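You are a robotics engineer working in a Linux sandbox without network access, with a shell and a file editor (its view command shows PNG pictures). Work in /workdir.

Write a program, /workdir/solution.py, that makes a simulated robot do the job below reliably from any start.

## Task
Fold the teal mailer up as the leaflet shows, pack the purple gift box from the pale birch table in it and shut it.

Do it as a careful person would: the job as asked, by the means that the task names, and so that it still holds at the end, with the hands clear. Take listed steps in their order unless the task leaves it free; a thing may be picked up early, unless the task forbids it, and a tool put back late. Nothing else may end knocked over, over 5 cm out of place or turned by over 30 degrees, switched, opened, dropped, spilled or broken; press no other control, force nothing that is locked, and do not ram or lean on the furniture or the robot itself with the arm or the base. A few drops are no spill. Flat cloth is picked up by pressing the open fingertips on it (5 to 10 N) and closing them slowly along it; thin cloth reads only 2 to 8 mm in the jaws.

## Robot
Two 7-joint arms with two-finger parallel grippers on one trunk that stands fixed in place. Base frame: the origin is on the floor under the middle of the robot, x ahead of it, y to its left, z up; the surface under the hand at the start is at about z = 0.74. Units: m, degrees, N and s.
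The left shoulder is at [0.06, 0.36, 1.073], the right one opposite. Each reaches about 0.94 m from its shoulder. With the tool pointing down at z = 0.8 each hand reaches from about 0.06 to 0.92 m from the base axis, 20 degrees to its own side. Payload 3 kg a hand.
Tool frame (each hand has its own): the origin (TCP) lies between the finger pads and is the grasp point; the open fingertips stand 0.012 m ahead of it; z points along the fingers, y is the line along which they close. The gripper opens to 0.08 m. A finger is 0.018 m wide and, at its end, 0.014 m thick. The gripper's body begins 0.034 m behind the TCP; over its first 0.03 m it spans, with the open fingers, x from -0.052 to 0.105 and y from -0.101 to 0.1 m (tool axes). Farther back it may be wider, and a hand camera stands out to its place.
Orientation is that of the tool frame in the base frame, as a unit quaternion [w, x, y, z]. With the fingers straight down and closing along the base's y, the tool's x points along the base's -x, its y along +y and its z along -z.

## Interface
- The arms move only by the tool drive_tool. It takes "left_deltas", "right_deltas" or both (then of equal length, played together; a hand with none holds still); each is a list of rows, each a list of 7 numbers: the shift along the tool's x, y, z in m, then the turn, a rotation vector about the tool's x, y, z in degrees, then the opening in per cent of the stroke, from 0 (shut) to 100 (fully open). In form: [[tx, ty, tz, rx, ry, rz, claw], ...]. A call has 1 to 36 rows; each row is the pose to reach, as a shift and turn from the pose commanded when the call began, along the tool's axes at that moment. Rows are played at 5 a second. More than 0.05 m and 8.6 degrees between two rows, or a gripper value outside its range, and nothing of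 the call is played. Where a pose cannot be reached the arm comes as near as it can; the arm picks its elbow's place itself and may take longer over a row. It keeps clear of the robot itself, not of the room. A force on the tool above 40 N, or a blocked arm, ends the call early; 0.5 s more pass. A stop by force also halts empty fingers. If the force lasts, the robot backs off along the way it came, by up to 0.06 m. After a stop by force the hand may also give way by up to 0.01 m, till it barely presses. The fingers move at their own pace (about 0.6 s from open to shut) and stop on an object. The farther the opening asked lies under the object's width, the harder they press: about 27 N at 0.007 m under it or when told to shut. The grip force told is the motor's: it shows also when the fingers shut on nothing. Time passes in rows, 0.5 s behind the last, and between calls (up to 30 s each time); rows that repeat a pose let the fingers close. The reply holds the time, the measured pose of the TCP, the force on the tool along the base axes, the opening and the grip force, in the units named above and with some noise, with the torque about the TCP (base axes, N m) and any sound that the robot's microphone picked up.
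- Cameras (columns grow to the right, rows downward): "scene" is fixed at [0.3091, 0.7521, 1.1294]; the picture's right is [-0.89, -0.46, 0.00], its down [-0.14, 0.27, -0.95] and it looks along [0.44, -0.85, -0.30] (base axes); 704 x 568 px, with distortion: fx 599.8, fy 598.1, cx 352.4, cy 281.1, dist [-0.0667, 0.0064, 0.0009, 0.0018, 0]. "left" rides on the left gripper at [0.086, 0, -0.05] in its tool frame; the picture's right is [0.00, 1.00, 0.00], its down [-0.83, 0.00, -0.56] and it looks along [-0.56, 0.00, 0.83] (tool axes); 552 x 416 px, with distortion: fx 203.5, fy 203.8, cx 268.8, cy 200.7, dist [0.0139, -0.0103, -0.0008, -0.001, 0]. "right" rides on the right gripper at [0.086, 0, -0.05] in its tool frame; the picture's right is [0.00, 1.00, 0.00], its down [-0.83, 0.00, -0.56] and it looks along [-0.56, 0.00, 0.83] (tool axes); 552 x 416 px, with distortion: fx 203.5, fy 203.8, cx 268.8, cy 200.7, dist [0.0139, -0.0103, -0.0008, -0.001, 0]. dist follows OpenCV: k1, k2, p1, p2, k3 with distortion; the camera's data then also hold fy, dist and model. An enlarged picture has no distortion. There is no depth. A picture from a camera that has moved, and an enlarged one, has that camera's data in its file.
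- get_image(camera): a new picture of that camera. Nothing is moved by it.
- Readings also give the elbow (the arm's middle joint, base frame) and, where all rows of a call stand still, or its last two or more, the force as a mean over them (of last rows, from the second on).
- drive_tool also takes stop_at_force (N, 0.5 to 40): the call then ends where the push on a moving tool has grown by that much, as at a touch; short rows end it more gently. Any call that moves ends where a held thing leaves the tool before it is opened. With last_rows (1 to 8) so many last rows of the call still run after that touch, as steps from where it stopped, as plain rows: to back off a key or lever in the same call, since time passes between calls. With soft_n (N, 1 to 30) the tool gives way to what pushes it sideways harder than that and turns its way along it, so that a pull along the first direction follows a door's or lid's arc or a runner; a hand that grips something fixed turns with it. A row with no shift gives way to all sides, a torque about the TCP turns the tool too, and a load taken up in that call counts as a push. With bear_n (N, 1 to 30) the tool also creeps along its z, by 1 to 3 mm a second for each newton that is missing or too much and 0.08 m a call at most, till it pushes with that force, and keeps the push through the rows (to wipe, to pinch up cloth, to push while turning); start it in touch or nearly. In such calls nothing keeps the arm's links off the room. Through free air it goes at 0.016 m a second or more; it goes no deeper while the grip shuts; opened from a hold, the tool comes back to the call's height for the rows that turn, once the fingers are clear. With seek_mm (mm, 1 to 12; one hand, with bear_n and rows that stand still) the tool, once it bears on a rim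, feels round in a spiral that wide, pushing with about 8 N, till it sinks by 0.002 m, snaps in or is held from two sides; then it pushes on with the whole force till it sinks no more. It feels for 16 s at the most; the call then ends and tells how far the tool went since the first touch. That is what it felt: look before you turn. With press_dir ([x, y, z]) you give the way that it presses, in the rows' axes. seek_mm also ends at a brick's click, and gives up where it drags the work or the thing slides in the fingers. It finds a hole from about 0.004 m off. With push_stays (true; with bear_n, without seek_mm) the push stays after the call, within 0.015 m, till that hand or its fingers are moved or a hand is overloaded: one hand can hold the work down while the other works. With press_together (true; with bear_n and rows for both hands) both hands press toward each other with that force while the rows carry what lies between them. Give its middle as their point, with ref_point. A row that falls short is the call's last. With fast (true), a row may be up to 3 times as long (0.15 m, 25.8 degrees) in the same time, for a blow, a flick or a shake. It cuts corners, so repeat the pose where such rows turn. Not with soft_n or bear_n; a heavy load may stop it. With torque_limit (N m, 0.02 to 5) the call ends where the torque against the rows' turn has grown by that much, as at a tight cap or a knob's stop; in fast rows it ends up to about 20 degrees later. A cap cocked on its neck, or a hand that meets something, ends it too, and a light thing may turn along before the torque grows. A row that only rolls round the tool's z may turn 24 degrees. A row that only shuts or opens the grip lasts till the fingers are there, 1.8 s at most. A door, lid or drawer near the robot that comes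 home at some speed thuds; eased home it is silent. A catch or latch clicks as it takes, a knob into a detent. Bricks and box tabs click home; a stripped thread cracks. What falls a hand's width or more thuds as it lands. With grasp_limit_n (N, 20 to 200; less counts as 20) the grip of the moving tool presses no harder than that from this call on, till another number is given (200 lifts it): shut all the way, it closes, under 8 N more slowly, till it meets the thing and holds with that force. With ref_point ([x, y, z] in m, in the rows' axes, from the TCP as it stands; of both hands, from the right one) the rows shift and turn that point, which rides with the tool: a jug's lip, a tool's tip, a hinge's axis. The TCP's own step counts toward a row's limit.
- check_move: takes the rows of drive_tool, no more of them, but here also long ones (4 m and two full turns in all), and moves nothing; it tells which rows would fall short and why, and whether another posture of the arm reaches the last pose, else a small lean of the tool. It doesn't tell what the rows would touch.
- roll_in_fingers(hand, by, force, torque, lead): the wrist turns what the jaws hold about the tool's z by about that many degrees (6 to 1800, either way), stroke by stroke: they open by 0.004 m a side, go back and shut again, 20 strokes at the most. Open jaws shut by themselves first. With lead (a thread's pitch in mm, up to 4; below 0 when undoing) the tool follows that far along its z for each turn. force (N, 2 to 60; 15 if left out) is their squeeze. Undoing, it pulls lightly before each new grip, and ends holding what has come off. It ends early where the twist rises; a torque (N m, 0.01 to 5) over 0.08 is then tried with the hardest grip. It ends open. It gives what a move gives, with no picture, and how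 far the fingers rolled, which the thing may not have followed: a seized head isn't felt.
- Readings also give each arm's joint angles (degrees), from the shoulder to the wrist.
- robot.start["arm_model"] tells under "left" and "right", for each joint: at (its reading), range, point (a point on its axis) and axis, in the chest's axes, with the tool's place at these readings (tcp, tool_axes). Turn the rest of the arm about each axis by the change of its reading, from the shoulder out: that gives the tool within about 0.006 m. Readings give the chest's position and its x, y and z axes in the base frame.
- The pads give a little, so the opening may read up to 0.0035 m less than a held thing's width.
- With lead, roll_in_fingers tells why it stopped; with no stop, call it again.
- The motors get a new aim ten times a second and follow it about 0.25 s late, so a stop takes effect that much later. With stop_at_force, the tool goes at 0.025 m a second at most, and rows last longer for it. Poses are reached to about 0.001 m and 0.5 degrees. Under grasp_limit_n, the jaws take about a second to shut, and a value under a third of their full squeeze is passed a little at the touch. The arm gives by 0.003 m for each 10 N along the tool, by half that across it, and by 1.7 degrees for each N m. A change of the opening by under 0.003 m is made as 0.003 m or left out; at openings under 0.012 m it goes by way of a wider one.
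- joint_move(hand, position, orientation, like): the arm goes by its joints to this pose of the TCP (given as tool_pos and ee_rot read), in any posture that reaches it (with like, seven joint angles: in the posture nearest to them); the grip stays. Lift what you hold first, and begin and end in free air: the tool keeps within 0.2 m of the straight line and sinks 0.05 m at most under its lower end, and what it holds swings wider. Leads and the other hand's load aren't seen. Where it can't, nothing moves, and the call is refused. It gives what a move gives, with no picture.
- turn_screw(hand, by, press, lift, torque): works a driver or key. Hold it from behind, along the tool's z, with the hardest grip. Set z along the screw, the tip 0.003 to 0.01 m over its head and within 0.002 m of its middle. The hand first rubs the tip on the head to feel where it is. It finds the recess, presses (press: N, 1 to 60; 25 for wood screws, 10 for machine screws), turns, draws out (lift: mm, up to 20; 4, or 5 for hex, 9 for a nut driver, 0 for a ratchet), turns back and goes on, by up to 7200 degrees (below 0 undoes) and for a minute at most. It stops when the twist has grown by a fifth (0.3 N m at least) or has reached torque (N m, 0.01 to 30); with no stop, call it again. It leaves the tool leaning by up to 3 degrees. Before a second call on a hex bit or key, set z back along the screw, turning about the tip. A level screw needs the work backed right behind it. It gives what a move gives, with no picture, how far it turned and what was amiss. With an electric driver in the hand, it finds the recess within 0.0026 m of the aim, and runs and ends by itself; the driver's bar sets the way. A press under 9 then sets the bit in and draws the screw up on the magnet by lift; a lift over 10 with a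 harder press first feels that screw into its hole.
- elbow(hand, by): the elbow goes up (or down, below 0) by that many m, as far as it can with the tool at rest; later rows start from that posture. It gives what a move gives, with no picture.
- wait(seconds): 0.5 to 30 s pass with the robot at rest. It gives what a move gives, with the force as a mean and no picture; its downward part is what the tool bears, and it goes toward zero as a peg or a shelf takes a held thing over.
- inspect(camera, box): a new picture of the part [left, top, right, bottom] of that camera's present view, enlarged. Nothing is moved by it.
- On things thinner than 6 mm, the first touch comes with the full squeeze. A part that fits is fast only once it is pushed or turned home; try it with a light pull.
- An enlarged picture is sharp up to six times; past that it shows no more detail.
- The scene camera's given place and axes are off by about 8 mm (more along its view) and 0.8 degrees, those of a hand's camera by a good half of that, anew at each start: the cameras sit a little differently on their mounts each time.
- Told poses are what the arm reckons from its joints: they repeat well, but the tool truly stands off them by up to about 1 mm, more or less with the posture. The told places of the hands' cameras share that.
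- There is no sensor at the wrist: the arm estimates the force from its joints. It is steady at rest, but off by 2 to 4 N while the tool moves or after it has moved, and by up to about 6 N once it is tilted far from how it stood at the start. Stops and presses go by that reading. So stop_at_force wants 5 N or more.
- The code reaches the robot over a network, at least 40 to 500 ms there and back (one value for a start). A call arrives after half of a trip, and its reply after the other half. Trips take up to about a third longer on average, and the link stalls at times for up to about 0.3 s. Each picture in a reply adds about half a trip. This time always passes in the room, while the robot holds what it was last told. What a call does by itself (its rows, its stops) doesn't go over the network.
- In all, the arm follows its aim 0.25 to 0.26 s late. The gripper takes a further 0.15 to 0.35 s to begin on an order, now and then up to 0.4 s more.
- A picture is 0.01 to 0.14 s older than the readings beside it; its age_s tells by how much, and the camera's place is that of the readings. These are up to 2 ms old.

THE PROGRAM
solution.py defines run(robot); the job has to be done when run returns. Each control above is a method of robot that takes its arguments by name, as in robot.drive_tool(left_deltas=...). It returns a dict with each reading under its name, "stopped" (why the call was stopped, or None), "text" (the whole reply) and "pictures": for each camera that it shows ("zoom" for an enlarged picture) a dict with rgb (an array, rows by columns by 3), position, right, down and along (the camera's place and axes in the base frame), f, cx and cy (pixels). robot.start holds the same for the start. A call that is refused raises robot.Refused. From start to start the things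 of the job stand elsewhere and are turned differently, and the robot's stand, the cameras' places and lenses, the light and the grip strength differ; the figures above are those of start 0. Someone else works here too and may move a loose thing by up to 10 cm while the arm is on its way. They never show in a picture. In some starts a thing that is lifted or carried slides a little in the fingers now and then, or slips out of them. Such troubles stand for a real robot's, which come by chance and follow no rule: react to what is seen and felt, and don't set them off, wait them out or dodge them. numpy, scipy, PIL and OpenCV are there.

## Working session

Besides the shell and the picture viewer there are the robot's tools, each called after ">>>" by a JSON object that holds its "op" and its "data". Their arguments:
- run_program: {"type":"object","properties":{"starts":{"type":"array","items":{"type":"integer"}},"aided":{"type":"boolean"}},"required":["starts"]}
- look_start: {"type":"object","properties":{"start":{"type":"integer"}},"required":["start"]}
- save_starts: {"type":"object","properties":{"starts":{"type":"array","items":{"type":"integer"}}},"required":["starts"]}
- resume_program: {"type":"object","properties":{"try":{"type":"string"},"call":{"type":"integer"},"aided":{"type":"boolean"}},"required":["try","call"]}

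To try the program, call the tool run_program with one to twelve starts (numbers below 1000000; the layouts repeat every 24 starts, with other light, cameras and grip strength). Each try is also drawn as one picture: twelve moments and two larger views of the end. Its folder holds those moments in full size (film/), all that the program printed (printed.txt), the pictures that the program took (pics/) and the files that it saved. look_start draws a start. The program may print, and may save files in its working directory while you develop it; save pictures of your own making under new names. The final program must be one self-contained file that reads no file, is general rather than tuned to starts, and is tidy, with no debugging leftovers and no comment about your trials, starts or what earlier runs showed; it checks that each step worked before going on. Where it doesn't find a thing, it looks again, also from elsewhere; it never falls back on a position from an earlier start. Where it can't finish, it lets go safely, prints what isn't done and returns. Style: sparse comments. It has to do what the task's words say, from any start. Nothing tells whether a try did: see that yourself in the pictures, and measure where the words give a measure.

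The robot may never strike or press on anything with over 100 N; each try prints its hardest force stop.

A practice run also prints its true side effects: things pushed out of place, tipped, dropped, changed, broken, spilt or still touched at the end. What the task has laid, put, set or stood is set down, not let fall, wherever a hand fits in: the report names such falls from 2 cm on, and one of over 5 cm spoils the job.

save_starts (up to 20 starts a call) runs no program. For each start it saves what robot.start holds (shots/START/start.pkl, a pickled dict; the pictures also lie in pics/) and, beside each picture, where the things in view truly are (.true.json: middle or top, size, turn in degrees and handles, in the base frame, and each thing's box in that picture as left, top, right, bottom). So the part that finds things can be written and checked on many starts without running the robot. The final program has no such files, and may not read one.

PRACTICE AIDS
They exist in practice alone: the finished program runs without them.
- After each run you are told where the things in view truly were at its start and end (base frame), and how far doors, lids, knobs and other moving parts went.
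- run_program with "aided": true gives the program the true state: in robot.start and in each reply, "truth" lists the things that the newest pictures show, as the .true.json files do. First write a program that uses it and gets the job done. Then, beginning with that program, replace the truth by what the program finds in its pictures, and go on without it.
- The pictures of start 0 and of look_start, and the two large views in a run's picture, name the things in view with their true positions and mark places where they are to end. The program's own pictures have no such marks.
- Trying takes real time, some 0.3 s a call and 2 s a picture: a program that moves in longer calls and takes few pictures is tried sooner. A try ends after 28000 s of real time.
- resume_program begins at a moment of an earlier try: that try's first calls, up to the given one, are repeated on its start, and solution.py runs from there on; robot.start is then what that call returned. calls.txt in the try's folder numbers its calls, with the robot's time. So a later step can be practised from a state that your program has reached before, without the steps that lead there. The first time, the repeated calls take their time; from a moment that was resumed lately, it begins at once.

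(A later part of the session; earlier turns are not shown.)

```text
truly, at the end (base frame, m): teal mailer middle [0.635, -0.014, 0.741], turned -84.0 degrees; gift box middle [0.636, -0.015, 0.752], turned -84.0 degrees; teal mailer inside top [0.639, -0.014, 0.742], turned -84.0 degrees; teal mailer right wall top middle [0.644, -0.098, 0.785], turned to 87.1 degrees (shut 90.0, open 0.0); teal mailer left wall top middle [0.626, 0.069, 0.785], turned to 88.2 degrees (shut 90.0, open 0.0); teal mailer right outer wall middle [0.645, -0.1, 0.763], turned to 89.4 degrees (shut 90.0, open 0.0); teal mailer right lid wing middle [0.642, -0.09, 0.767], turned to 95.4 degrees (shut 90.0, open 0.0); teal mailer right inner wall middle [0.644, -0.095, 0.764], turned to 91.9 degrees (shut 90.0, open 0.0); teal mailer left outer wall middle [0.626, 0.071, 0.763], turned to 89.4 degrees (shut 90.0, open 0.0); teal mailer left inner wall middle [0.626, 0.066, 0.764], turned to 90.9 degrees (shut 90.0, open 0.0); teal mailer left lid wing middle [0.626, 0.059, 0.768], turned to 103.2 degrees (shut 90.0, open 0.0); gift box middle [0.74, -0.18, 0.75], turned 3.0 degrees; teal mailer lid middle [0.635, -0.014, 0.783], turned to 91.4 degrees (shut 90.0, open 0.0); teal mailer front wall middle [0.584, -0.02, 0.763], turned to 89.4 degrees (shut 90.0, open 0.0); teal mailer tuck flap middle [0.586, -0.02, 0.762], turned to 88.0 degrees (shut 90.0, open 0.0); teal mailer back wall middle [0.685, -0.009, 0.763], turned to 91.0 degrees (shut 90.0, open 0.0)
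truly, parts that move: teal mailer tuck flap turns from 90 (shut) to 0 (open) degrees: -0 at the start, -0 to 126.7 on the way, 88 at the end; teal mailer lid turns from 90 (shut) to 0 (open) degrees: -0 at the start, -79.6 to 91.4 on the way, 91.4 at the end; teal mailer left lid wing turns from 90 (shut) to 0 (open) degrees: 0 at the start, -11.2 to 172 on the way, 103.2 at the end; teal mailer right lid wing turns from 90 (shut) to 0 (open) degrees: 0 at the start, -0.2 to 172 on the way, 95.4 at the end; teal mailer back wall turns from 90 (shut) to 0 (open) degrees: -0 at the start, -0.1 to 135.8 on the way, 91 at the end; teal mailer left back ear turns from 90 (shut) to 0 (open) degrees: 0 at the start, 0 to 143.5 on the way, 89.4 at the end; teal mailer right back ear turns from 90 (shut) to 0 (open) degrees: 0 at the start, 0 to 143.6 on the way, 89.4 at the end; teal mailer left inner wall turns from 90 (shut) to 0 (open) degrees: 0 at the start, 0 to 107.7 on the way, 90.9 at the end
Done: the mailer is folded, packed and shut.

start 106: the program ran to its end; ended at 879 s after 311 calls; force stops 0; side effects: none; picture: runs/095_start106/film.png
truly, at the start (base frame, m): teal mailer middle [0.663, 0.238, 0.741], turned -52.0 degrees; gift box middle [0.815, -0.001, 0.75], turned -89.0 degrees; teal mailer inside top [0.666, 0.24, 0.742], turned -52.0 degrees; teal mailer left front ear middle [0.542, 0.278, 0.741], turned to -0.0 degrees (shut 90.0, open 0.0); teal mailer left inner wall middle [0.568, 0.362, 0.741], turned to 0.0 degrees (shut 90.0, open 0.0); teal mailer left wall top middle [0.582, 0.343, 0.741], turned to 0.0 degrees (shut 90.0, open 0.0); teal mailer left outer wall middle [0.597, 0.324, 0.741], turned to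 -0.0 degrees (shut 90.0, open 0.0); teal mailer front wall middle [0.605, 0.194, 0.741], turned to 0.0 degrees (shut 90.0, open 0.0); teal mailer left back ear middle [0.655, 0.365, 0.741], turned to 0.0 degrees (shut 90.0, open 0.0); teal mailer back wall middle [0.721, 0.283, 0.741], turned to -0.0 degrees (shut 90.0, open 0.0); teal mailer right front ear middle [0.67, 0.111, 0.741], turned to -0.0 degrees (shut 90.0, open 0.0); teal mailer left lid wing middle [0.723, 0.402, 0.741], turned to 0.0 degrees (shut 90.0, open 0.0); teal mailer right outer wall middle [0.729, 0.153, 0.741], turned to -0.0 degrees (shut 90.0, open 0.0); teal mailer lid middle [0.777, 0.326, 0.741], turned to -0.0 degrees (shut 90.0, open 0.0); teal mailer right wall top middle [0.743, 0.133, 0.741], turned to 0.0 degrees (shut 90.0, open 0.0); gift box middle [0.74, 0.5, 0.75], turned 5.0 degrees
truly, at the end (base frame, m): teal mailer middle [0.629, -0.014, 0.741], turned -84.0 degrees; gift box middle [0.629, -0.016, 0.752], turned -85.0 degrees; teal mailer inside top [0.633, -0.014, 0.742], turned -84.0 degrees; teal mailer right wall top middle [0.638, -0.098, 0.785], turned to 87.8 degrees (shut 90.0, open 0.0); teal mailer left wall top middle [0.621, 0.069, 0.785], turned to 89.6 degrees (shut 90.0, open 0.0); teal mailer right outer wall middle [0.638, -0.1, 0.763], turned to 89.4 degrees (shut 90.0, open 0.0); teal mailer right lid wing middle [0.636, -0.09, 0.767], turned to 95.3 degrees (shut 90.0, open 0.0); teal mailer right inner wall middle [0.637, -0.095, 0.764], turned to 91.2 degrees (shut 90.0, open 0.0); teal mailer left outer wall middle [0.621, 0.071, 0.763], turned to 89.4 degrees (shut 90.0, open 0.0); teal mailer left inner wall middle [0.621, 0.066, 0.764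], turned to 89.5 degrees (shut 90.0, open 0.0); teal mailer left lid wing middle [0.62, 0.059, 0.768], turned to 103.3 degrees (shut 90.0, open 0.0); gift box middle [0.74, -0.18, 0.75], turned 3.0 degrees; teal mailer lid middle [0.63, -0.014, 0.783], turned to 91.4 degrees (shut 90.0, open 0.0); teal mailer front wall middle [0.578, -0.02, 0.763], turned to 89.4 degrees (shut 90.0, open 0.0); teal mailer tuck flap middle [0.58, -0.02, 0.762], turned to 87.9 degrees (shut 90.0, open 0.0); teal mailer back wall middle [0.68, -0.009, 0.763], turned to 90.9 degrees (shut 90.0, open 0.0)
truly, parts that move: teal mailer left front ear turns from 90 (shut) to 0 (open) degrees: -0 at the start, -8.2 to 142.1 on the way, 89.4 at the end; teal mailer left inner wall turns from 90 (shut) to 0 (open) degrees: 0 at the start, 0 to 104.2 on the way, 89.5 at the end; teal mailer left wall top turns from 90 (shut) to 0 (open) degrees: 0 at the start, -0.2 to 99.4 on the way, 89.6 at the end; teal mailer left outer wall turns from 90 (shut) to 0 (open) degrees: -0 at the start, -0 to 90.6 on the way, 89.4 at the end; teal mailer front wall turns from 90 (shut) to 0 (open) degrees: 0 at the start, 0 to 141.4 on the way, 89.4 at the end; teal mailer left back ear turns from 90 (shut) to 0 (open) degrees: 0 at the start, 0 to 143.4 on the way, 89.4 at the end; teal mailer back wall turns from 90 (shut) to 0 (open) degrees: -0 at the start, -0 to 135.8 on the way, 90.9 at the end; teal mailer right front ear turns from 90 (shut) to 0 (open) degrees: -0 at the start, -8.2 to 142.7 on the way, 89.4 at the end
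Setback while trying to put the gift box aside: stopped in row 22 (right hand): the held thing left the tool; the commanded pose is now the measured one
Done: the mailer is folded, packed and shut.

start 107: the program ran to its end; ended at 782 s after 307 calls; force stops 0; side effects: none; picture: runs/095_start107/film.png
truly, at the start (base frame, m): teal mailer middle [0.676, -0.016, 0.741], turned 173.0 degrees; gift box middle [0.64, -0.297, 0.75], turned 82.0 degrees; teal mailer inside top [0.675, -0.02, 0.742], turned 173.0 degrees; teal mailer right lid wing middle [0.564, -0.15, 0.741], turned to 0.0 degrees (shut 90.0, open 0.0); teal mailer tuck flap middle [0.648, -0.228, 0.741], turned to -0.0 degrees (shut 90.0, open 0.0); teal mailer right front ear middle [0.581, 0.068, 0.741], turned to -0.0 degrees (shut 90.0, open 0.0); teal mailer lid middle [0.657, -0.16, 0.741], turned to -0.0 degrees (shut 90.0, open 0.0); teal mailer right back ear middle [0.562, -0.073, 0.741], turned to 0.0 degrees (shut 90.0, open 0.0); gift box middle [0.74, -0.33, 0.75], turned 3.0 degrees; teal mailer right inner wall middle [0.521, 0.004, 0.741], turned to -0.0 degrees (shut 90.0, open 0.0); teal mailer right wall top middle [0.545, 0.001, 0.741], turned to -0.0 degrees (shut 90.0, open 0.0); teal mailer front wall middle [0.685, 0.056, 0.741], turned to 0.0 degrees (shut 90.0, open 0.0); teal mailer right outer wall middle [0.569, -0.002, 0.741], turned to -0.0 degrees (shut 90.0, open 0.0); gift box middle [0.74, 0.35, 0.75], turned 5.0 degrees; teal mailer back wall middle [0.666, -0.088, 0.741], turned to -0.0 degrees (shut 90.0, open 0.0); teal mailer left lid wing middle [0.749, -0.174, 0.741], turned to 0.0 degrees (shut 90.0, open 0.0)
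truly, at the end (base frame, m): teal mailer middle [0.626, -0.015, 0.741], turned -87.0 degrees; gift box middle [0.627, -0.016, 0.752], turned 93.0 degrees; teal mailer inside top [0.63, -0.015, 0.742], turned -87.0 degrees; teal mailer right wall top middle [0.631, -0.099, 0.785], turned to 88.5 degrees (shut 90.0, open 0.0); teal mailer left wall top middle [0.622, 0.068, 0.785], turned to 90.6 degrees (shut 90.0, open 0.0); teal mailer right outer wall middle [0.631, -0.101, 0.763], turned to 89.4 degrees (shut 90.0, open 0.0); teal mailer right lid wing middle [0.629, -0.091, 0.767], turned to 95.2 degrees (shut 90.0, open 0.0); teal mailer right inner wall middle [0.631, -0.096, 0.764], turned to 90.5 degrees (shut 90.0, open 0.0); teal mailer left outer wall middle [0.622, 0.071, 0.763], turned to 89.4 degrees (shut 90.0, open 0.0); teal mailer left inner wall middle [0.622, 0.065, 0.764], turned to 88.5 degrees (shut 90.0, open 0.0); teal mailer left lid wing middle [0.621, 0.058, 0.768], turned to 103.2 degrees (shut 90.0, open 0.0); gift box middle [0.74, -0.33, 0.75], turned 3.0 degrees; gift box middle [0.74, 0.35, 0.75], turned 5.0 degrees; teal mailer lid middle [0.627, -0.015, 0.783], turned to 91.5 degrees (shut 90.0, open 0.0); teal mailer front wall middle [0.575, -0.018, 0.763], turned to 89.4 degrees (shut 90.0, open 0.0); teal mailer tuck flap middle [0.577, -0.018, 0.762], turned to 87.9 degrees (shut 90.0, open 0.0)
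truly, parts that move: teal mailer right lid wing turns from 90 (shut) to 0 (open) degrees: 0 at the start, 0 to 172 on the way, 95.2 at the end; teal mailer tuck flap turns from 90 (shut) to 0 (open) degrees: -0 at the start, -0 to 127.6 on the way, 87.9 at the end; teal mailer right front ear turns from 90 (shut) to 0 (open) degrees: -0 at the start, -9 to 146 on the way, 89.4 at the end; teal mailer lid turns from 90 (shut) to 0 (open) degrees: -0 at the start, -79.4 to 91.5 on the way, 91.5 at the end; teal mailer right back ear turns from 90 (shut) to 0 (open) degrees: 0 at the start, 0 to 141.1 on the way, 89.4 at the end; teal mailer right inner wall turns from 90 (shut) to 0 (open) degrees: -0 at the start, -0 to 107.4 on the way, 90.5 at the end; teal mailer right wall top turns from 90 (shut) to 0 (open) degrees: -0 at the start, -0.2 to 96.4 on the way, 88.5 at the end; teal mailer front wall turns from 90 (shut) to 0 (open) degrees: 0 at the start, 0 to 141.8 on the way, 89.4 at the end
Done: the mailer is folded, packed and shut.

start 108: the program ran to its end; ended at 737 s after 294 calls; force stops 0; side effects: none; picture: runs/095_start108/film.png
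truly, at the start (base frame, m): teal mailer middle [0.652, 0.009, 0.741], turned -89.0 degrees; gift box middle [0.713, -0.206, 0.75], turned -157.0 degrees; teal mailer inside top [0.656, 0.009, 0.742], turned -89.0 degrees; gift box middle [0.69, -0.33, 0.75], turned 3.0 degrees; teal mailer left front ear middle [0.579, 0.113, 0.741], turned to -0.0 degrees (shut 90.0, open 0.0); teal mailer right inner wall middle [0.654, -0.147, 0.741], turned to 0.0 degrees (shut 90.0, open 0.0); teal mailer left inner wall middle [0.649, 0.165, 0.741], turned to 0.0 degrees (shut 90.0, open 0.0); teal mailer left wall top middle [0.649, 0.142, 0.741], turned to 0.0 degrees (shut 90.0, open 0.0); teal mailer right wall top middle [0.654, -0.123, 0.741], turned to 0.0 degrees (shut 90.0, open 0.0); teal mailer left outer wall middle [0.65, 0.117, 0.741], turned to -0.0 degrees (shut 90.0, open 0.0); teal mailer right outer wall middle [0.653, -0.099, 0.741], turned to -0.0 degrees (shut 90.0, open 0.0); teal mailer right front ear middle [0.582, -0.097, 0.741], turned to -0.0 degrees (shut 90.0, open 0.0); teal mailer front wall middle [0.579, 0.008, 0.741], turned to 0.0 degrees (shut 90.0, open 0.0); teal mailer right back ear middle [0.725, -0.095, 0.741], turned to 0.0 degrees (shut 90.0, open 0.0); gift box middle [0.69, 0.35, 0.75], turned 5.0 degrees; teal mailer left back ear middle [0.721, 0.116, 0.741], turned to 0.0 degrees (shut 90.0, open 0.0)
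truly, at the end (base frame, m): teal mailer middle [0.585, -0.011, 0.741], turned -84.0 degrees; gift box middle [0.586, -0.014, 0.752], turned -83.0 degrees; teal mailer inside top [0.589, -0.011, 0.742], turned -84.0 degrees; teal mailer right wall top middle [0.594, -0.094, 0.785], turned to 87.6 degrees (shut 90.0, open 0.0); teal mailer left wall top middle [0.576, 0.072, 0.785], turned to 88.8 degrees (shut 90.0, open 0.0); teal mailer right outer wall middle [0.595, -0.097, 0.763], turned to 89.4 degrees (shut 90.0, open 0.0); teal mailer right lid wing middle [0.592, -0.087, 0.767], turned to 94.9 degrees (shut 90.0, open 0.0); teal mailer right inner wall middle [0.594, -0.092, 0.764], turned to 91.4 degrees (shut 90.0, open 0.0); teal mailer left outer wall middle [0.575, 0.074, 0.763], turned to 89.4 degrees (shut 90.0, open 0.0); teal mailer left inner wall middle [0.576, 0.069, 0.764], turned to 90.3 degrees (shut 90.0, open 0.0); teal mailer left lid wing middle [0.575, 0.062, 0.768], turned to 103.2 degrees (shut 90.0, open 0.0); gift box middle [0.69, -0.33, 0.75], turned 3.0 degrees; gift box middle [0.69, 0.35, 0.75], turned 5.0 degrees; teal mailer lid middle [0.585, -0.011, 0.783], turned to 91.5 degrees (shut 90.0, open 0.0); teal mailer front wall middle [0.534, -0.017, 0.763], turned to 89.4 degrees (shut 90.0, open 0.0); teal mailer tuck flap middle [0.536, -0.017, 0.762], turned to 87.9 degrees (shut 90.0, open 0.0)
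truly, parts that move: teal mailer left front ear turns from 90 (shut) to 0 (open) degrees: -0 at the start, -8.1 to 142.2 on the way, 89.4 at the end; teal mailer right inner wall turns from 90 (shut) to 0 (open) degrees: 0 at the start, 0 to 107.1 on the way, 91.4 at the end; teal mailer left inner wall turns from 90 (shut) to 0 (open) degrees: 0 at the start, 0 to 107.8 on the way, 90.3 at the end; teal mailer left wall top turns from 90 (shut) to 0 (open) degrees: 0 at the start, -0.2 to 98.9 on the way, 88.8 at the end; teal mailer right wall top turns from 90 (shut) to 0 (open) degrees: 0 at the start, -0.2 to 87.9 on the way, 87.6 at the end; teal mailer left outer wall turns from 90 (shut) to 0 (open) degrees: -0 at the start, -0 to 90.6 on the way, 89.4 at the end; teal mailer right outer wall turns from 90 (shut) to 0 (open) degrees: -0 at the start, -0 to 90.5 on the way, 89.4 at the end; teal mailer right front ear turns from 90 (shut) to 0 (open) degrees: -0 at the start, -8.1 to 142.6 on the way, 89.4 at the end
Done: the mailer is folded, packed and shut.

start 109: the program ran to its end; ended at 779 s after 286 calls; force stops 0; side effects: none; picture: runs/095_start109/film.png
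truly, at the start (base frame, m): teal mailer middle [0.673, -0.001, 0.741], turned -23.0 degrees; gift box middle [0.664, -0.166, 0.75], turned 49.0 degrees; teal mailer inside top [0.674, 0.002, 0.742], turned -23.0 degrees; teal mailer front wall middle [0.644, -0.068, 0.741], turned to 0.0 degrees (shut 90.0, open 0.0); teal mailer left front ear middle [0.548, -0.026, 0.741], turned to -0.0 degrees (shut 90.0, open 0.0); gift box middle [0.74, -0.33, 0.75], turned 3.0 degrees; teal mailer left back ear middle [0.604, 0.105, 0.741], turned to 0.0 degrees (shut 90.0, open 0.0); teal mailer left lid wing middle [0.644, 0.171, 0.741], turned to 0.0 degrees (shut 90.0, open 0.0); teal mailer right front ear middle [0.742, -0.108, 0.741], turned to -0.0 degrees (shut 90.0, open 0.0); teal mailer left inner wall middle [0.529, 0.059, 0.741], turned to -0.0 degrees (shut 90.0, open 0.0); teal mailer left wall top middle [0.551, 0.05, 0.741], turned to -0.0 degrees (shut 90.0, open 0.0); teal mailer left outer wall middle [0.573, 0.041, 0.741], turned to -0.0 degrees (shut 90.0, open 0.0); teal mailer lid middle [0.729, 0.132, 0.741], turned to -0.0 degrees (shut 90.0, open 0.0); teal mailer back wall middle [0.701, 0.066, 0.741], turned to -0.0 degrees (shut 90.0, open 0.0); teal mailer tuck flap middle [0.756, 0.195, 0.741], turned to -0.0 degrees (shut 90.0, open 0.0); teal mailer right outer wall middle [0.772, -0.043, 0.741], turned to -0.0 degrees (shut 90.0, open 0.0)
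truly, at the end (base frame, m): teal mailer middle [0.626, -0.017, 0.741], turned -88.0 degrees; gift box middle [0.626, -0.02, 0.752], turned 92.0 degrees; teal mailer inside top [0.63, -0.017, 0.742], turned -88.0 degrees; teal mailer right wall top middle [0.63, -0.101, 0.785], turned to 87.5 degrees (shut 90.0, open 0.0); teal mailer left wall top middle [0.623, 0.066, 0.785], turned to 89.8 degrees (shut 90.0, open 0.0); teal mailer right outer wall middle [0.63, -0.103, 0.763], turned to 89.4 degrees (shut 90.0, open 0.0); teal mailer right lid wing middle [0.628, -0.094, 0.767], turned to 94.3 degrees (shut 90.0, open 0.0); teal mailer right inner wall middle [0.629, -0.098, 0.764], turned to 91.5 degrees (shut 90.0, open 0.0); teal mailer left outer wall middle [0.622, 0.069, 0.763], turned to 89.4 degrees (shut 90.0, open 0.0); teal mailer left inner wall middle [0.623, 0.064, 0.764], turned to 89.3 degrees (shut 90.0, open 0.0); teal mailer left lid wing middle [0.621, 0.057, 0.768], turned to 103.2 degrees (shut 90.0, open 0.0); gift box middle [0.74, -0.33, 0.75], turned 3.0 degrees; gift box middle [0.74, 0.35, 0.75], turned 5.0 degrees; teal mailer lid middle [0.626, -0.017, 0.783], turned to 91.3 degrees (shut 90.0, open 0.0); teal mailer front wall middle [0.575, -0.019, 0.763], turned to 89.4 degrees (shut 90.0, open 0.0); teal mailer tuck flap middle [0.577, -0.019, 0.762], turned to 88.1 degrees (shut 90.0, open 0.0)
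truly, parts that move: teal mailer front wall turns from 90 (shut) to 0 (open) degrees: 0 at the start, 0 to 142.6 on the way, 89.4 at the end; teal mailer left front ear turns from 90 (shut) to 0 (open) degrees: -0 at the start, -10.6 to 142.2 on the way, 89.4 at the end; teal mailer left back ear turns from 90 (shut) to 0 (open) degrees: 0 at the start, 0 to 142.2 on the way, 89.4 at the end; teal mailer left lid wing turns from 90 (shut) to 0 (open) degrees: 0 at the start, -11.3 to 172 on the way, 103.2 at the end; teal mailer right front ear turns from 90 (shut) to 0 (open) degrees: -0 at the start, -10.6 to 143.5 on the way, 89.4 at the end; teal mailer left inner wall turns from 90 (shut) to 0 (open) degrees: -0 at the start, -0 to 102.2 on the way, 89.3 at the end; teal mailer left wall top turns from 90 (shut) to 0 (open) degrees: -0 at the start, -0.2 to 98.9 on the way, 89.8 at the end; teal mailer left outer wall turns from 90 (shut) to 0 (open) degrees: -0 at the start, -0 to 90.5 on the way, 89.4 at the end
Done: the mailer is folded, packed and shut.

start 110: the program ran to its end; ended at 718 s after 289 calls; force stops 0; side effects: none; picture: runs/095_start110/film.png
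truly, at the start (base frame, m): teal mailer middle [0.682, 0.134, 0.741], turned 4.0 degrees; gift box middle [0.723, -0.081, 0.75], turned -123.0 degrees; teal mailer inside top [0.682, 0.138, 0.742], turned 4.0 degrees; gift box middle [0.74, -0.23, 0.75], turned 3.0 degrees; teal mailer left lid wing middle [0.58, 0.275, 0.741], turned to 0.0 degrees (shut 90.0, open 0.0); teal mailer left back ear middle [0.573, 0.198, 0.741], turned to 0.0 degrees (shut 90.0, open 0.0); teal mailer left front ear middle [0.582, 0.056, 0.741], turned to -0.0 degrees (shut 90.0, open 0.0); teal mailer lid middle [0.673, 0.279, 0.741], turned to -0.0 degrees (shut 90.0, open 0.0); teal mailer front wall middle [0.687, 0.061, 0.741], turned to 0.0 degrees (shut 90.0, open 0.0); teal mailer tuck flap middle [0.669, 0.347, 0.741], turned to -0.0 degrees (shut 90.0, open 0.0); teal mailer back wall middle [0.677, 0.207, 0.741], turned to -0.0 degrees (shut 90.0, open 0.0); teal mailer left outer wall middle [0.575, 0.127, 0.741], turned to -0.0 degrees (shut 90.0, open 0.0); teal mailer left wall top middle [0.55, 0.125, 0.741], turned to -0.0 degrees (shut 90.0, open 0.0); teal mailer left inner wall middle [0.527, 0.124, 0.741], turned to -0.0 degrees (shut 90.0, open 0.0); teal mailer right lid wing middle [0.766, 0.287, 0.741], turned to 0.0 degrees (shut 90.0, open 0.0); teal mailer right front ear middle [0.792, 0.07, 0.741], turned to -0.0 degrees (shut 90.0, open 0.0)
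truly, at the end (base frame, m): teal mailer middle [0.633, -0.012, 0.741], turned -84.0 degrees; gift box middle [0.633, -0.013, 0.752], turned -85.0 degrees; teal mailer inside top [0.637, -0.012, 0.742], turned -84.0 degrees; teal mailer right wall top middle [0.641, -0.095, 0.785], turned to 89.1 degrees (shut 90.0, open 0.0); teal mailer left wall top middle [0.625, 0.071, 0.785], turned to 88.6 degrees (shut 90.0, open 0.0); teal mailer right outer wall middle [0.641, -0.098, 0.763], turned to 89.4 degrees (shut 90.0, open 0.0); teal mailer right lid wing middle [0.639, -0.088, 0.767], turned to 94.7 degrees (shut 90.0, open 0.0); teal mailer right inner wall middle [0.641, -0.093, 0.764], turned to 90.0 degrees (shut 90.0, open 0.0); teal mailer left outer wall middle [0.625, 0.074, 0.763], turned to 89.4 degrees (shut 90.0, open 0.0); teal mailer left inner wall middle [0.625, 0.069, 0.764], turned to 90.4 degrees (shut 90.0, open 0.0); gift box middle [0.74, -0.23, 0.75], turned 3.0 degrees; teal mailer left lid wing middle [0.625, 0.061, 0.768], turned to 103.4 degrees (shut 90.0, open 0.0); teal mailer lid middle [0.633, -0.012, 0.783], turned to 91.5 degrees (shut 90.0, open 0.0); teal mailer front wall middle [0.582, -0.017, 0.763], turned to 89.4 degrees (shut 90.0, open 0.0); teal mailer tuck flap middle [0.584, -0.017, 0.762], turned to 87.9 degrees (shut 90.0, open 0.0); teal mailer back wall middle [0.683, -0.007, 0.763], turned to 90.9 degrees (shut 90.0, open 0.0)
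truly, parts that move: teal mailer left lid wing turns from 90 (shut) to 0 (open) degrees: 0 at the start, -10.9 to 172 on the way, 103.4 at the end; teal mailer left back ear turns from 90 (shut) to 0 (open) degrees: 0 at the start, 0 to 142.4 on the way, 89.4 at the end; teal mailer left front ear turns from 90 (shut) to 0 (open) degrees: -0 at the start, -9.1 to 143.6 on the way, 89.4 at the end; teal mailer lid turns from 90 (shut) to 0 (open) degrees: -0 at the start, -80.2 to 91.5 on the way, 91.5 at the end; teal mailer front wall turns from 90 (shut) to 0 (open) degrees: 0 at the start, 0 to 141.8 on the way, 89.4 at the end; teal mailer tuck flap turns from 90 (shut) to 0 (open) degrees: -0 at the start, -0 to 128.3 on the way, 87.9 at the end; teal mailer back wall turns from 90 (shut) to 0 (open) degrees: -0 at the start, -0 to 136.5 on the way, 90.9 at the end; teal mailer left outer wall turns from 90 (shut) to 0 (open) degrees: -0 at the start, -0 to 90.6 on the way, 89.4 at the end
Done: the mailer is folded, packed and shut.

start 111: the program ran to its end; ended at 734 s after 288 calls; force stops 0; side effects: none; picture: runs/095_start111/film.png
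truly, at the start (base frame, m): teal mailer middle [0.675, 0.209, 0.741], turned -24.0 degrees; gift box middle [0.691, -0.023, 0.75], turned 144.0 degrees; teal mailer inside top [0.677, 0.213, 0.742], turned -24.0 degrees; teal mailer left inner wall middle [0.533, 0.274, 0.741], turned to -0.0 degrees (shut 90.0, open 0.0); teal mailer left wall top middle [0.555, 0.264, 0.741], turned to -0.0 degrees (shut 90.0, open 0.0); teal mailer left outer wall middle [0.577, 0.254, 0.741], turned to -0.0 degrees (shut 90.0, open 0.0); teal mailer left front ear middle [0.55, 0.188, 0.741], turned to -0.0 degrees (shut 90.0, open 0.0); teal mailer left back ear middle [0.609, 0.318, 0.741], turned to 0.0 degrees (shut 90.0, open 0.0); teal mailer left lid wing middle [0.651, 0.382, 0.741], turned to 0.0 degrees (shut 90.0, open 0.0); gift box middle [0.74, -0.13, 0.75], turned 3.0 degrees; teal mailer front wall middle [0.645, 0.143, 0.741], turned to 0.0 degrees (shut 90.0, open 0.0); teal mailer back wall middle [0.706, 0.276, 0.741], turned to -0.0 degrees (shut 90.0, open 0.0); teal mailer lid middle [0.735, 0.341, 0.741], turned to -0.0 degrees (shut 90.0, open 0.0); teal mailer tuck flap middle [0.764, 0.404, 0.741], turned to -0.0 degrees (shut 90.0, open 0.0); teal mailer right front ear middle [0.742, 0.101, 0.741], turned to -0.0 degrees (shut 90.0, open 0.0)
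truly, at the end (base frame, m): teal mailer middle [0.624, 0.027, 0.741], turned -85.0 degrees; gift box middle [0.624, 0.027, 0.752], turned 95.0 degrees; teal mailer inside top [0.628, 0.028, 0.742], turned -85.0 degrees; teal mailer right wall top middle [0.631, -0.056, 0.785], turned to 87.0 degrees (shut 90.0, open 0.0); teal mailer left wall top middle [0.616, 0.111, 0.785], turned to 89.0 degrees (shut 90.0, open 0.0); teal mailer right outer wall middle [0.631, -0.058, 0.763], turned to 89.4 degrees (shut 90.0, open 0.0); teal mailer right lid wing middle [0.629, -0.049, 0.767], turned to 94.5 degrees (shut 90.0, open 0.0); teal mailer right inner wall middle [0.631, -0.053, 0.764], turned to 92.1 degrees (shut 90.0, open 0.0); teal mailer left outer wall middle [0.616, 0.113, 0.763], turned to 89.4 degrees (shut 90.0, open 0.0); teal mailer left inner wall middle [0.617, 0.108, 0.764], turned to 90.0 degrees (shut 90.0, open 0.0); teal mailer left lid wing middle [0.616, 0.101, 0.768], turned to 103.3 degrees (shut 90.0, open 0.0); gift box middle [0.74, -0.13, 0.75], turned 3.0 degrees; teal mailer lid middle [0.624, 0.027, 0.783], turned to 91.4 degrees (shut 90.0, open 0.0); teal mailer front wall middle [0.573, 0.023, 0.763], turned to 89.4 degrees (shut 90.0, open 0.0); teal mailer tuck flap middle [0.575, 0.023, 0.762], turned to 88.0 degrees (shut 90.0, open 0.0); teal mailer back wall middle [0.674, 0.032, 0.763], turned to 90.9 degrees (shut 90.0, open 0.0)
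truly, parts that move: teal mailer left inner wall turns from 90 (shut) to 0 (open) degrees: -0 at the start, -0 to 105.9 on the way, 90 at the end; teal mailer left wall top turns from 90 (shut) to 0 (open) degrees: -0 at the start, -0.2 to 100.2 on the way, 89 at the end; teal mailer left outer wall turns from 90 (shut) to 0 (open) degrees: -0 at the start, -0 to 90.5 on the way, 89.4 at the end; teal mailer left front ear turns from 90 (shut) to 0 (open) degrees: -0 at the start, -12.5 to 141.3 on the way, 89.4 at the end; teal mailer left back ear turns from 90 (shut) to 0 (open) degrees: 0 at the start, 0 to 141.9 on the way, 89.4 at the end; teal mailer left lid wing turns from 90 (shut) to 0 (open) degrees: 0 at the start, -10.5 to 172 on the way, 103.3 at the end; teal mailer front wall turns from 90 (shut) to 0 (open) degrees: 0 at the start, 0 to 143.5 on the way, 89.4 at the end; teal mailer back wall turns from 90 (shut) to 0 (open) degrees: -0 at the start, -0.1 to 135.8 on the way, 90.9 at the end
Done: the mailer is folded, packed and shut.
```

```bash
cd /workdir; ls runs/095_start103 runs/095_start103/film; ls runs/095_start103/pics | tail -6; python3 - <<'EOF'
from PIL import Image
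import glob
tiles=[]
for s in range(100,112):
    f=sorted(glob.glob(f'runs/095_start{s}/pics/*.png'))[-1]
    tiles.append(Image.open(f).convert('RGB').resize((368,277)))
W=Image.new('RGB',(368*4,277*3))
for i,t in enumerate(tiles): W.paste(t,(i%4*368,i//4*277))
W.save('tmp/ends095.png')
EOF
```

```text
runs/095_start103:
calls.txt
film
film.png
pics
printed.txt
solution.py

runs/095_start103/film:
00_0s.png
01_26s.png
02_50s.png
03_89s.png
04_120s.png
05_160s.png
06_207s.png
07_272s.png
08_342s.png
09_476s.png
10_596s.png
11_727s.png
333_zoom.json
333_zoom.png
334_zoom.json
334_zoom.png
336_zoom.json
336_zoom.png
```

View /workdir/tmp/ends095.png

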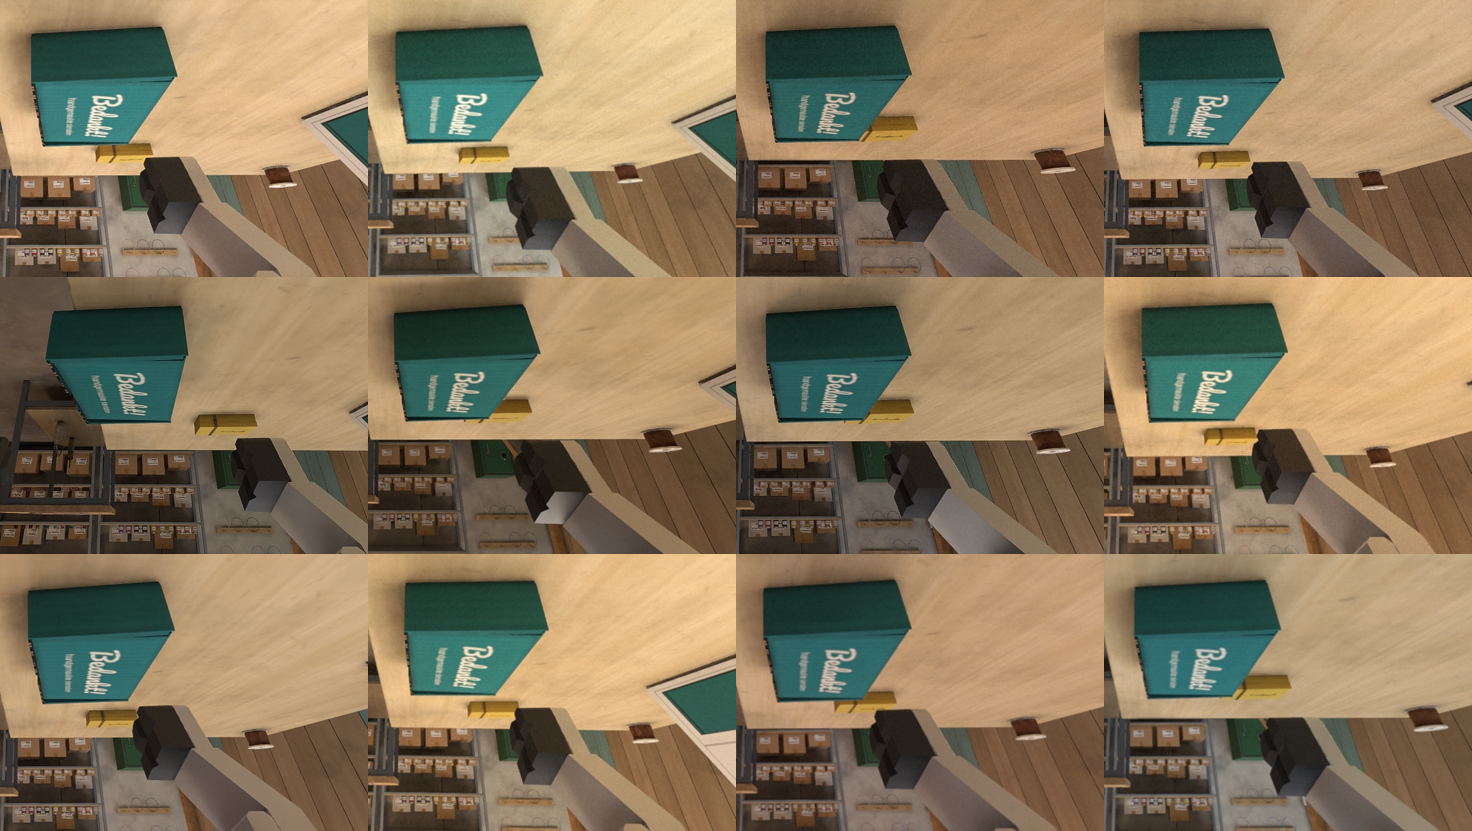

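View /workdir/runs/095_start106/film.png

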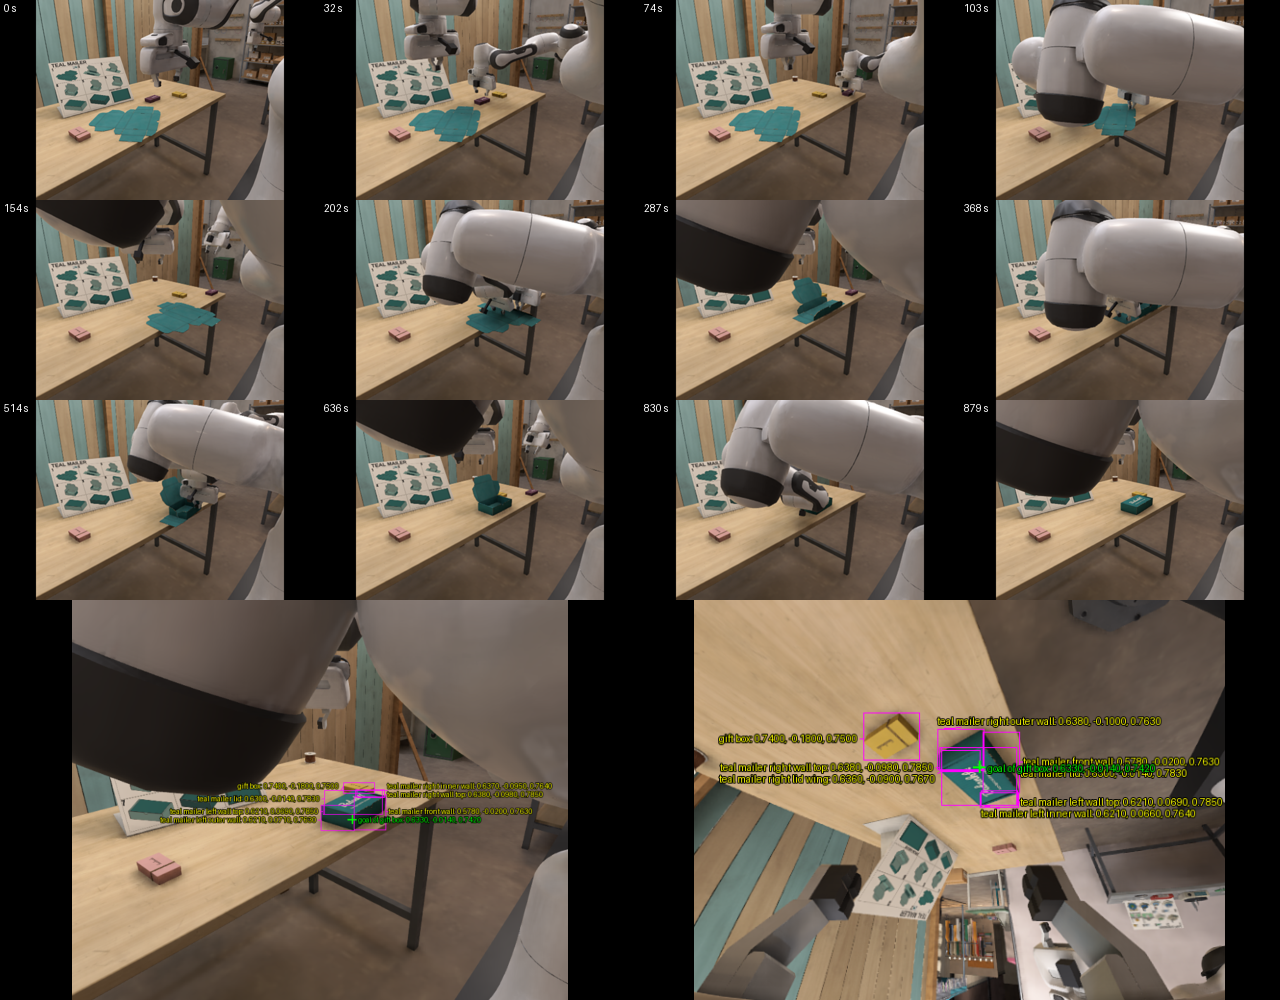

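>>> {"op": "run_program", "data": {"starts": [112,113,114,115,116,117,118,119,120,121,122,123]}}

```text
start 112: the program ran to its end; ended at 744 s after 283 calls; force stops 0; side effects: none; picture: runs/096_start112/film.png
truly, at the start (base frame, m): teal mailer middle [0.648, 0.067, 0.741], turned -47.0 degrees; gift box middle [0.767, -0.185, 0.75], turned -88.0 degrees; teal mailer inside top [0.651, 0.07, 0.742], turned -47.0 degrees; teal mailer left back ear middle [0.629, 0.193, 0.741], turned to 0.0 degrees (shut 90.0, open 0.0); teal mailer left wall top middle [0.558, 0.165, 0.741], turned to 0.0 degrees (shut 90.0, open 0.0); teal mailer left inner wall middle [0.542, 0.182, 0.741], turned to 0.0 degrees (shut 90.0, open 0.0); teal mailer left outer wall middle [0.575, 0.147, 0.741], turned to -0.0 degrees (shut 90.0, open 0.0); teal mailer left lid wing middle [0.693, 0.236, 0.741], turned to 0.0 degrees (shut 90.0, open 0.0); teal mailer left front ear middle [0.524, 0.096, 0.741], turned to -0.0 degrees (shut 90.0, open 0.0); teal mailer back wall middle [0.702, 0.117, 0.741], turned to -0.0 degrees (shut 90.0, open 0.0); teal mailer lid middle [0.755, 0.165, 0.741], turned to -0.0 degrees (shut 90.0, open 0.0); gift box middle [0.74, -0.28, 0.75], turned 3.0 degrees; teal mailer front wall middle [0.594, 0.018, 0.741], turned to 0.0 degrees (shut 90.0, open 0.0); teal mailer tuck flap middle [0.805, 0.212, 0.741], turned to -0.0 degrees (shut 90.0, open 0.0); gift box middle [0.74, 0.4, 0.75], turned 5.0 degrees; teal mailer right back ear middle [0.771, 0.038, 0.741], turned to 0.0 degrees (shut 90.0, open 0.0)
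truly, at the end (base frame, m): teal mailer middle [0.635, -0.014, 0.741], turned -84.0 degrees; gift box middle [0.635, -0.015, 0.752], turned -84.0 degrees; teal mailer inside top [0.639, -0.013, 0.742], turned -84.0 degrees; teal mailer right wall top middle [0.644, -0.097, 0.785], turned to 88.0 degrees (shut 90.0, open 0.0); teal mailer left wall top middle [0.626, 0.07, 0.785], turned to 89.1 degrees (shut 90.0, open 0.0); teal mailer right outer wall middle [0.644, -0.099, 0.763], turned to 89.4 degrees (shut 90.0, open 0.0); teal mailer right lid wing middle [0.641, -0.09, 0.767], turned to 94.9 degrees (shut 90.0, open 0.0); teal mailer right inner wall middle [0.643, -0.094, 0.764], turned to 91.0 degrees (shut 90.0, open 0.0); teal mailer left outer wall middle [0.626, 0.072, 0.763], turned to 89.4 degrees (shut 90.0, open 0.0); teal mailer left inner wall middle [0.626, 0.067, 0.764], turned to 90.0 degrees (shut 90.0, open 0.0); teal mailer left lid wing middle [0.626, 0.06, 0.768], turned to 103.4 degrees (shut 90.0, open 0.0); gift box middle [0.74, -0.28, 0.75], turned 3.0 degrees; teal mailer lid middle [0.635, -0.014, 0.783], turned to 91.5 degrees (shut 90.0, open 0.0); teal mailer front wall middle [0.584, -0.019, 0.763], turned to 89.4 degrees (shut 90.0, open 0.0); teal mailer tuck flap middle [0.586, -0.019, 0.762], turned to 87.9 degrees (shut 90.0, open 0.0); gift box middle [0.74, 0.4, 0.75], turned 5.0 degrees
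truly, parts that move: teal mailer left back ear turns from 90 (shut) to 0 (open) degrees: 0 at the start, 0 to 143.1 on the way, 89.4 at the end; teal mailer left wall top turns from 90 (shut) to 0 (open) degrees: 0 at the start, -0.2 to 99.6 on the way, 89.1 at the end; teal mailer left inner wall turns from 90 (shut) to 0 (open) degrees: 0 at the start, 0 to 105.9 on the way, 90 at the end; teal mailer left outer wall turns from 90 (shut) to 0 (open) degrees: -0 at the start, -0 to 90.6 on the way, 89.4 at the end; teal mailer left lid wing turns from 90 (shut) to 0 (open) degrees: 0 at the start, -10 to 172 on the way, 103.4 at the end; teal mailer left front ear turns from 90 (shut) to 0 (open) degrees: -0 at the start, -8.3 to 142.8 on the way, 89.4 at the end; teal mailer back wall turns from 90 (shut) to 0 (open) degrees: -0 at the start, -0 to 136.8 on the way, 90.9 at the end; teal mailer lid turns from 90 (shut) to 0 (open) degrees: -0 at the start, -79.9 to 91.5 on the way, 91.5 at the end
Done: the mailer is folded, packed and shut.

start 113: the program ran to its end; ended at 618 s after 242 calls; force stops 0; side effects: none; picture: runs/096_start113/film.png
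truly, at the start (base frame, m): teal mailer middle [0.65, 0.157, 0.741], turned -63.0 degrees; gift box middle [0.627, -0.122, 0.75], turned 35.0 degrees; teal mailer inside top [0.654, 0.159, 0.742], turned -63.0 degrees; gift box middle [0.69, -0.28, 0.75], turned 3.0 degrees; teal mailer right inner wall middle [0.722, 0.019, 0.741], turned to 0.0 degrees (shut 90.0, open 0.0); teal mailer right front ear middle [0.635, 0.031, 0.741], turned to -0.0 degrees (shut 90.0, open 0.0); teal mailer right wall top middle [0.711, 0.04, 0.741], turned to 0.0 degrees (shut 90.0, open 0.0); teal mailer left inner wall middle [0.578, 0.296, 0.741], turned to 0.0 degrees (shut 90.0, open 0.0); teal mailer left wall top middle [0.589, 0.275, 0.741], turned to 0.0 degrees (shut 90.0, open 0.0); teal mailer left front ear middle [0.538, 0.217, 0.741], turned to -0.0 degrees (shut 90.0, open 0.0); teal mailer right outer wall middle [0.7, 0.061, 0.741], turned to -0.0 degrees (shut 90.0, open 0.0); teal mailer left outer wall middle [0.6, 0.253, 0.741], turned to -0.0 degrees (shut 90.0, open 0.0); teal mailer left back ear middle [0.665, 0.283, 0.741], turned to 0.0 degrees (shut 90.0, open 0.0); gift box middle [0.69, 0.4, 0.75], turned 5.0 degrees; teal mailer right back ear middle [0.762, 0.097, 0.741], turned to 0.0 degrees (shut 90.0, open 0.0); teal mailer front wall middle [0.586, 0.124, 0.741], turned to 0.0 degrees (shut 90.0, open 0.0)
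truly, at the end (base frame, m): teal mailer middle [0.579, -0.001, 0.741], turned -90.0 degrees; gift box middle [0.559, -0.384, 0.75], turned 91.0 degrees; teal mailer inside top [0.583, -0.001, 0.742], turned -90.0 degrees; teal mailer right lid wing middle [0.659, -0.094, 0.829], turned to 0.0 degrees (shut 90.0, open 0.0); teal mailer left lid wing middle [0.659, 0.092, 0.829], turned to -1.1 degrees (shut 90.0, open 0.0); teal mailer right wall top middle [0.579, -0.085, 0.785], turned to 87.3 degrees (shut 90.0, open 0.0); teal mailer left wall top middle [0.579, 0.083, 0.785], turned to 94.7 degrees (shut 90.0, open 0.0); teal mailer right front ear middle [0.55, -0.085, 0.762], turned to 89.4 degrees (shut 90.0, open 0.0); teal mailer left front ear middle [0.55, 0.082, 0.762], turned to 89.4 degrees (shut 90.0, open 0.0); teal mailer right outer wall middle [0.579, -0.087, 0.763], turned to 89.4 degrees (shut 90.0, open 0.0); teal mailer left outer wall middle [0.579, 0.085, 0.763], turned to 89.4 degrees (shut 90.0, open 0.0); teal mailer right inner wall middle [0.579, -0.082, 0.764], turned to 91.7 degrees (shut 90.0, open 0.0); teal mailer left inner wall middle [0.579, 0.08, 0.763], turned to 84.3 degrees (shut 90.0, open 0.0); teal mailer right back ear middle [0.609, -0.085, 0.762], turned to 89.4 degrees (shut 90.0, open 0.0); teal mailer left back ear middle [0.609, 0.082, 0.762], turned to 89.4 degrees (shut 90.0, open 0.0); gift box middle [0.69, -0.28, 0.75], turned 3.0 degrees
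truly, parts that move: teal mailer right inner wall turns from 90 (shut) to 0 (open) degrees: 0 at the start, 0 to 105.4 on the way, 91.7 at the end; teal mailer right front ear turns from 90 (shut) to 0 (open) degrees: -0 at the start, -8.7 to 141.3 on the way, 89.4 at the end; teal mailer right wall top turns from 90 (shut) to 0 (open) degrees: 0 at the start, -0.2 to 97.1 on the way, 87.3 at the end; teal mailer left inner wall turns from 90 (shut) to 0 (open) degrees: 0 at the start, 0 to 106.6 on the way, 84.3 at the end; teal mailer left wall top turns from 90 (shut) to 0 (open) degrees: 0 at the start, -0.2 to 98.8 on the way, 94.7 at the end; teal mailer left front ear turns from 90 (shut) to 0 (open) degrees: -0 at the start, -8.7 to 141.7 on the way, 89.4 at the end; teal mailer right outer wall turns from 90 (shut) to 0 (open) degrees: -0 at the start, -0 to 90.5 on the way, 89.4 at the end; teal mailer left outer wall turns from 90 (shut) to 0 (open) degrees: -0 at the start, -0 to 90.3 on the way, 89.4 at the end
Setback while trying to bend the wings: out of reach
Setback while trying to bend the wings: out of reach
Setback while trying to bend the wings: out of reach
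Not finished: could not bend the wings.

start 114: the program ran to its end; ended at 838 s after 308 calls; force stops 0; side effects: none; picture: runs/096_start114/film.png
truly, at the start (base frame, m): teal mailer middle [0.673, 0.277, 0.741], turned -119.0 degrees; gift box middle [0.692, -0.066, 0.75], turned -36.0 degrees; teal mailer inside top [0.677, 0.275, 0.742], turned -119.0 degrees; teal mailer front wall middle [0.61, 0.312, 0.741], turned to 0.0 degrees (shut 90.0, open 0.0); teal mailer left front ear middle [0.662, 0.404, 0.741], turned to -0.0 degrees (shut 90.0, open 0.0); teal mailer right front ear middle [0.56, 0.22, 0.741], turned to -0.0 degrees (shut 90.0, open 0.0); gift box middle [0.69, 0.5, 0.75], turned 5.0 degrees; teal mailer left outer wall middle [0.726, 0.371, 0.741], turned to -0.0 degrees (shut 90.0, open 0.0); teal mailer right outer wall middle [0.62, 0.183, 0.741], turned to -0.0 degrees (shut 90.0, open 0.0); teal mailer left wall top middle [0.738, 0.392, 0.741], turned to 0.0 degrees (shut 90.0, open 0.0); teal mailer right wall top middle [0.609, 0.162, 0.741], turned to 0.0 degrees (shut 90.0, open 0.0); teal mailer left inner wall middle [0.749, 0.413, 0.741], turned to 0.0 degrees (shut 90.0, open 0.0); teal mailer right inner wall middle [0.597, 0.141, 0.741], turned to 0.0 degrees (shut 90.0, open 0.0); teal mailer back wall middle [0.737, 0.241, 0.741], turned to -0.0 degrees (shut 90.0, open 0.0); teal mailer left back ear middle [0.787, 0.334, 0.741], turned to 0.0 degrees (shut 90.0, open 0.0); teal mailer right back ear middle [0.684, 0.15, 0.741], turned to 0.0 degrees (shut 90.0, open 0.0)
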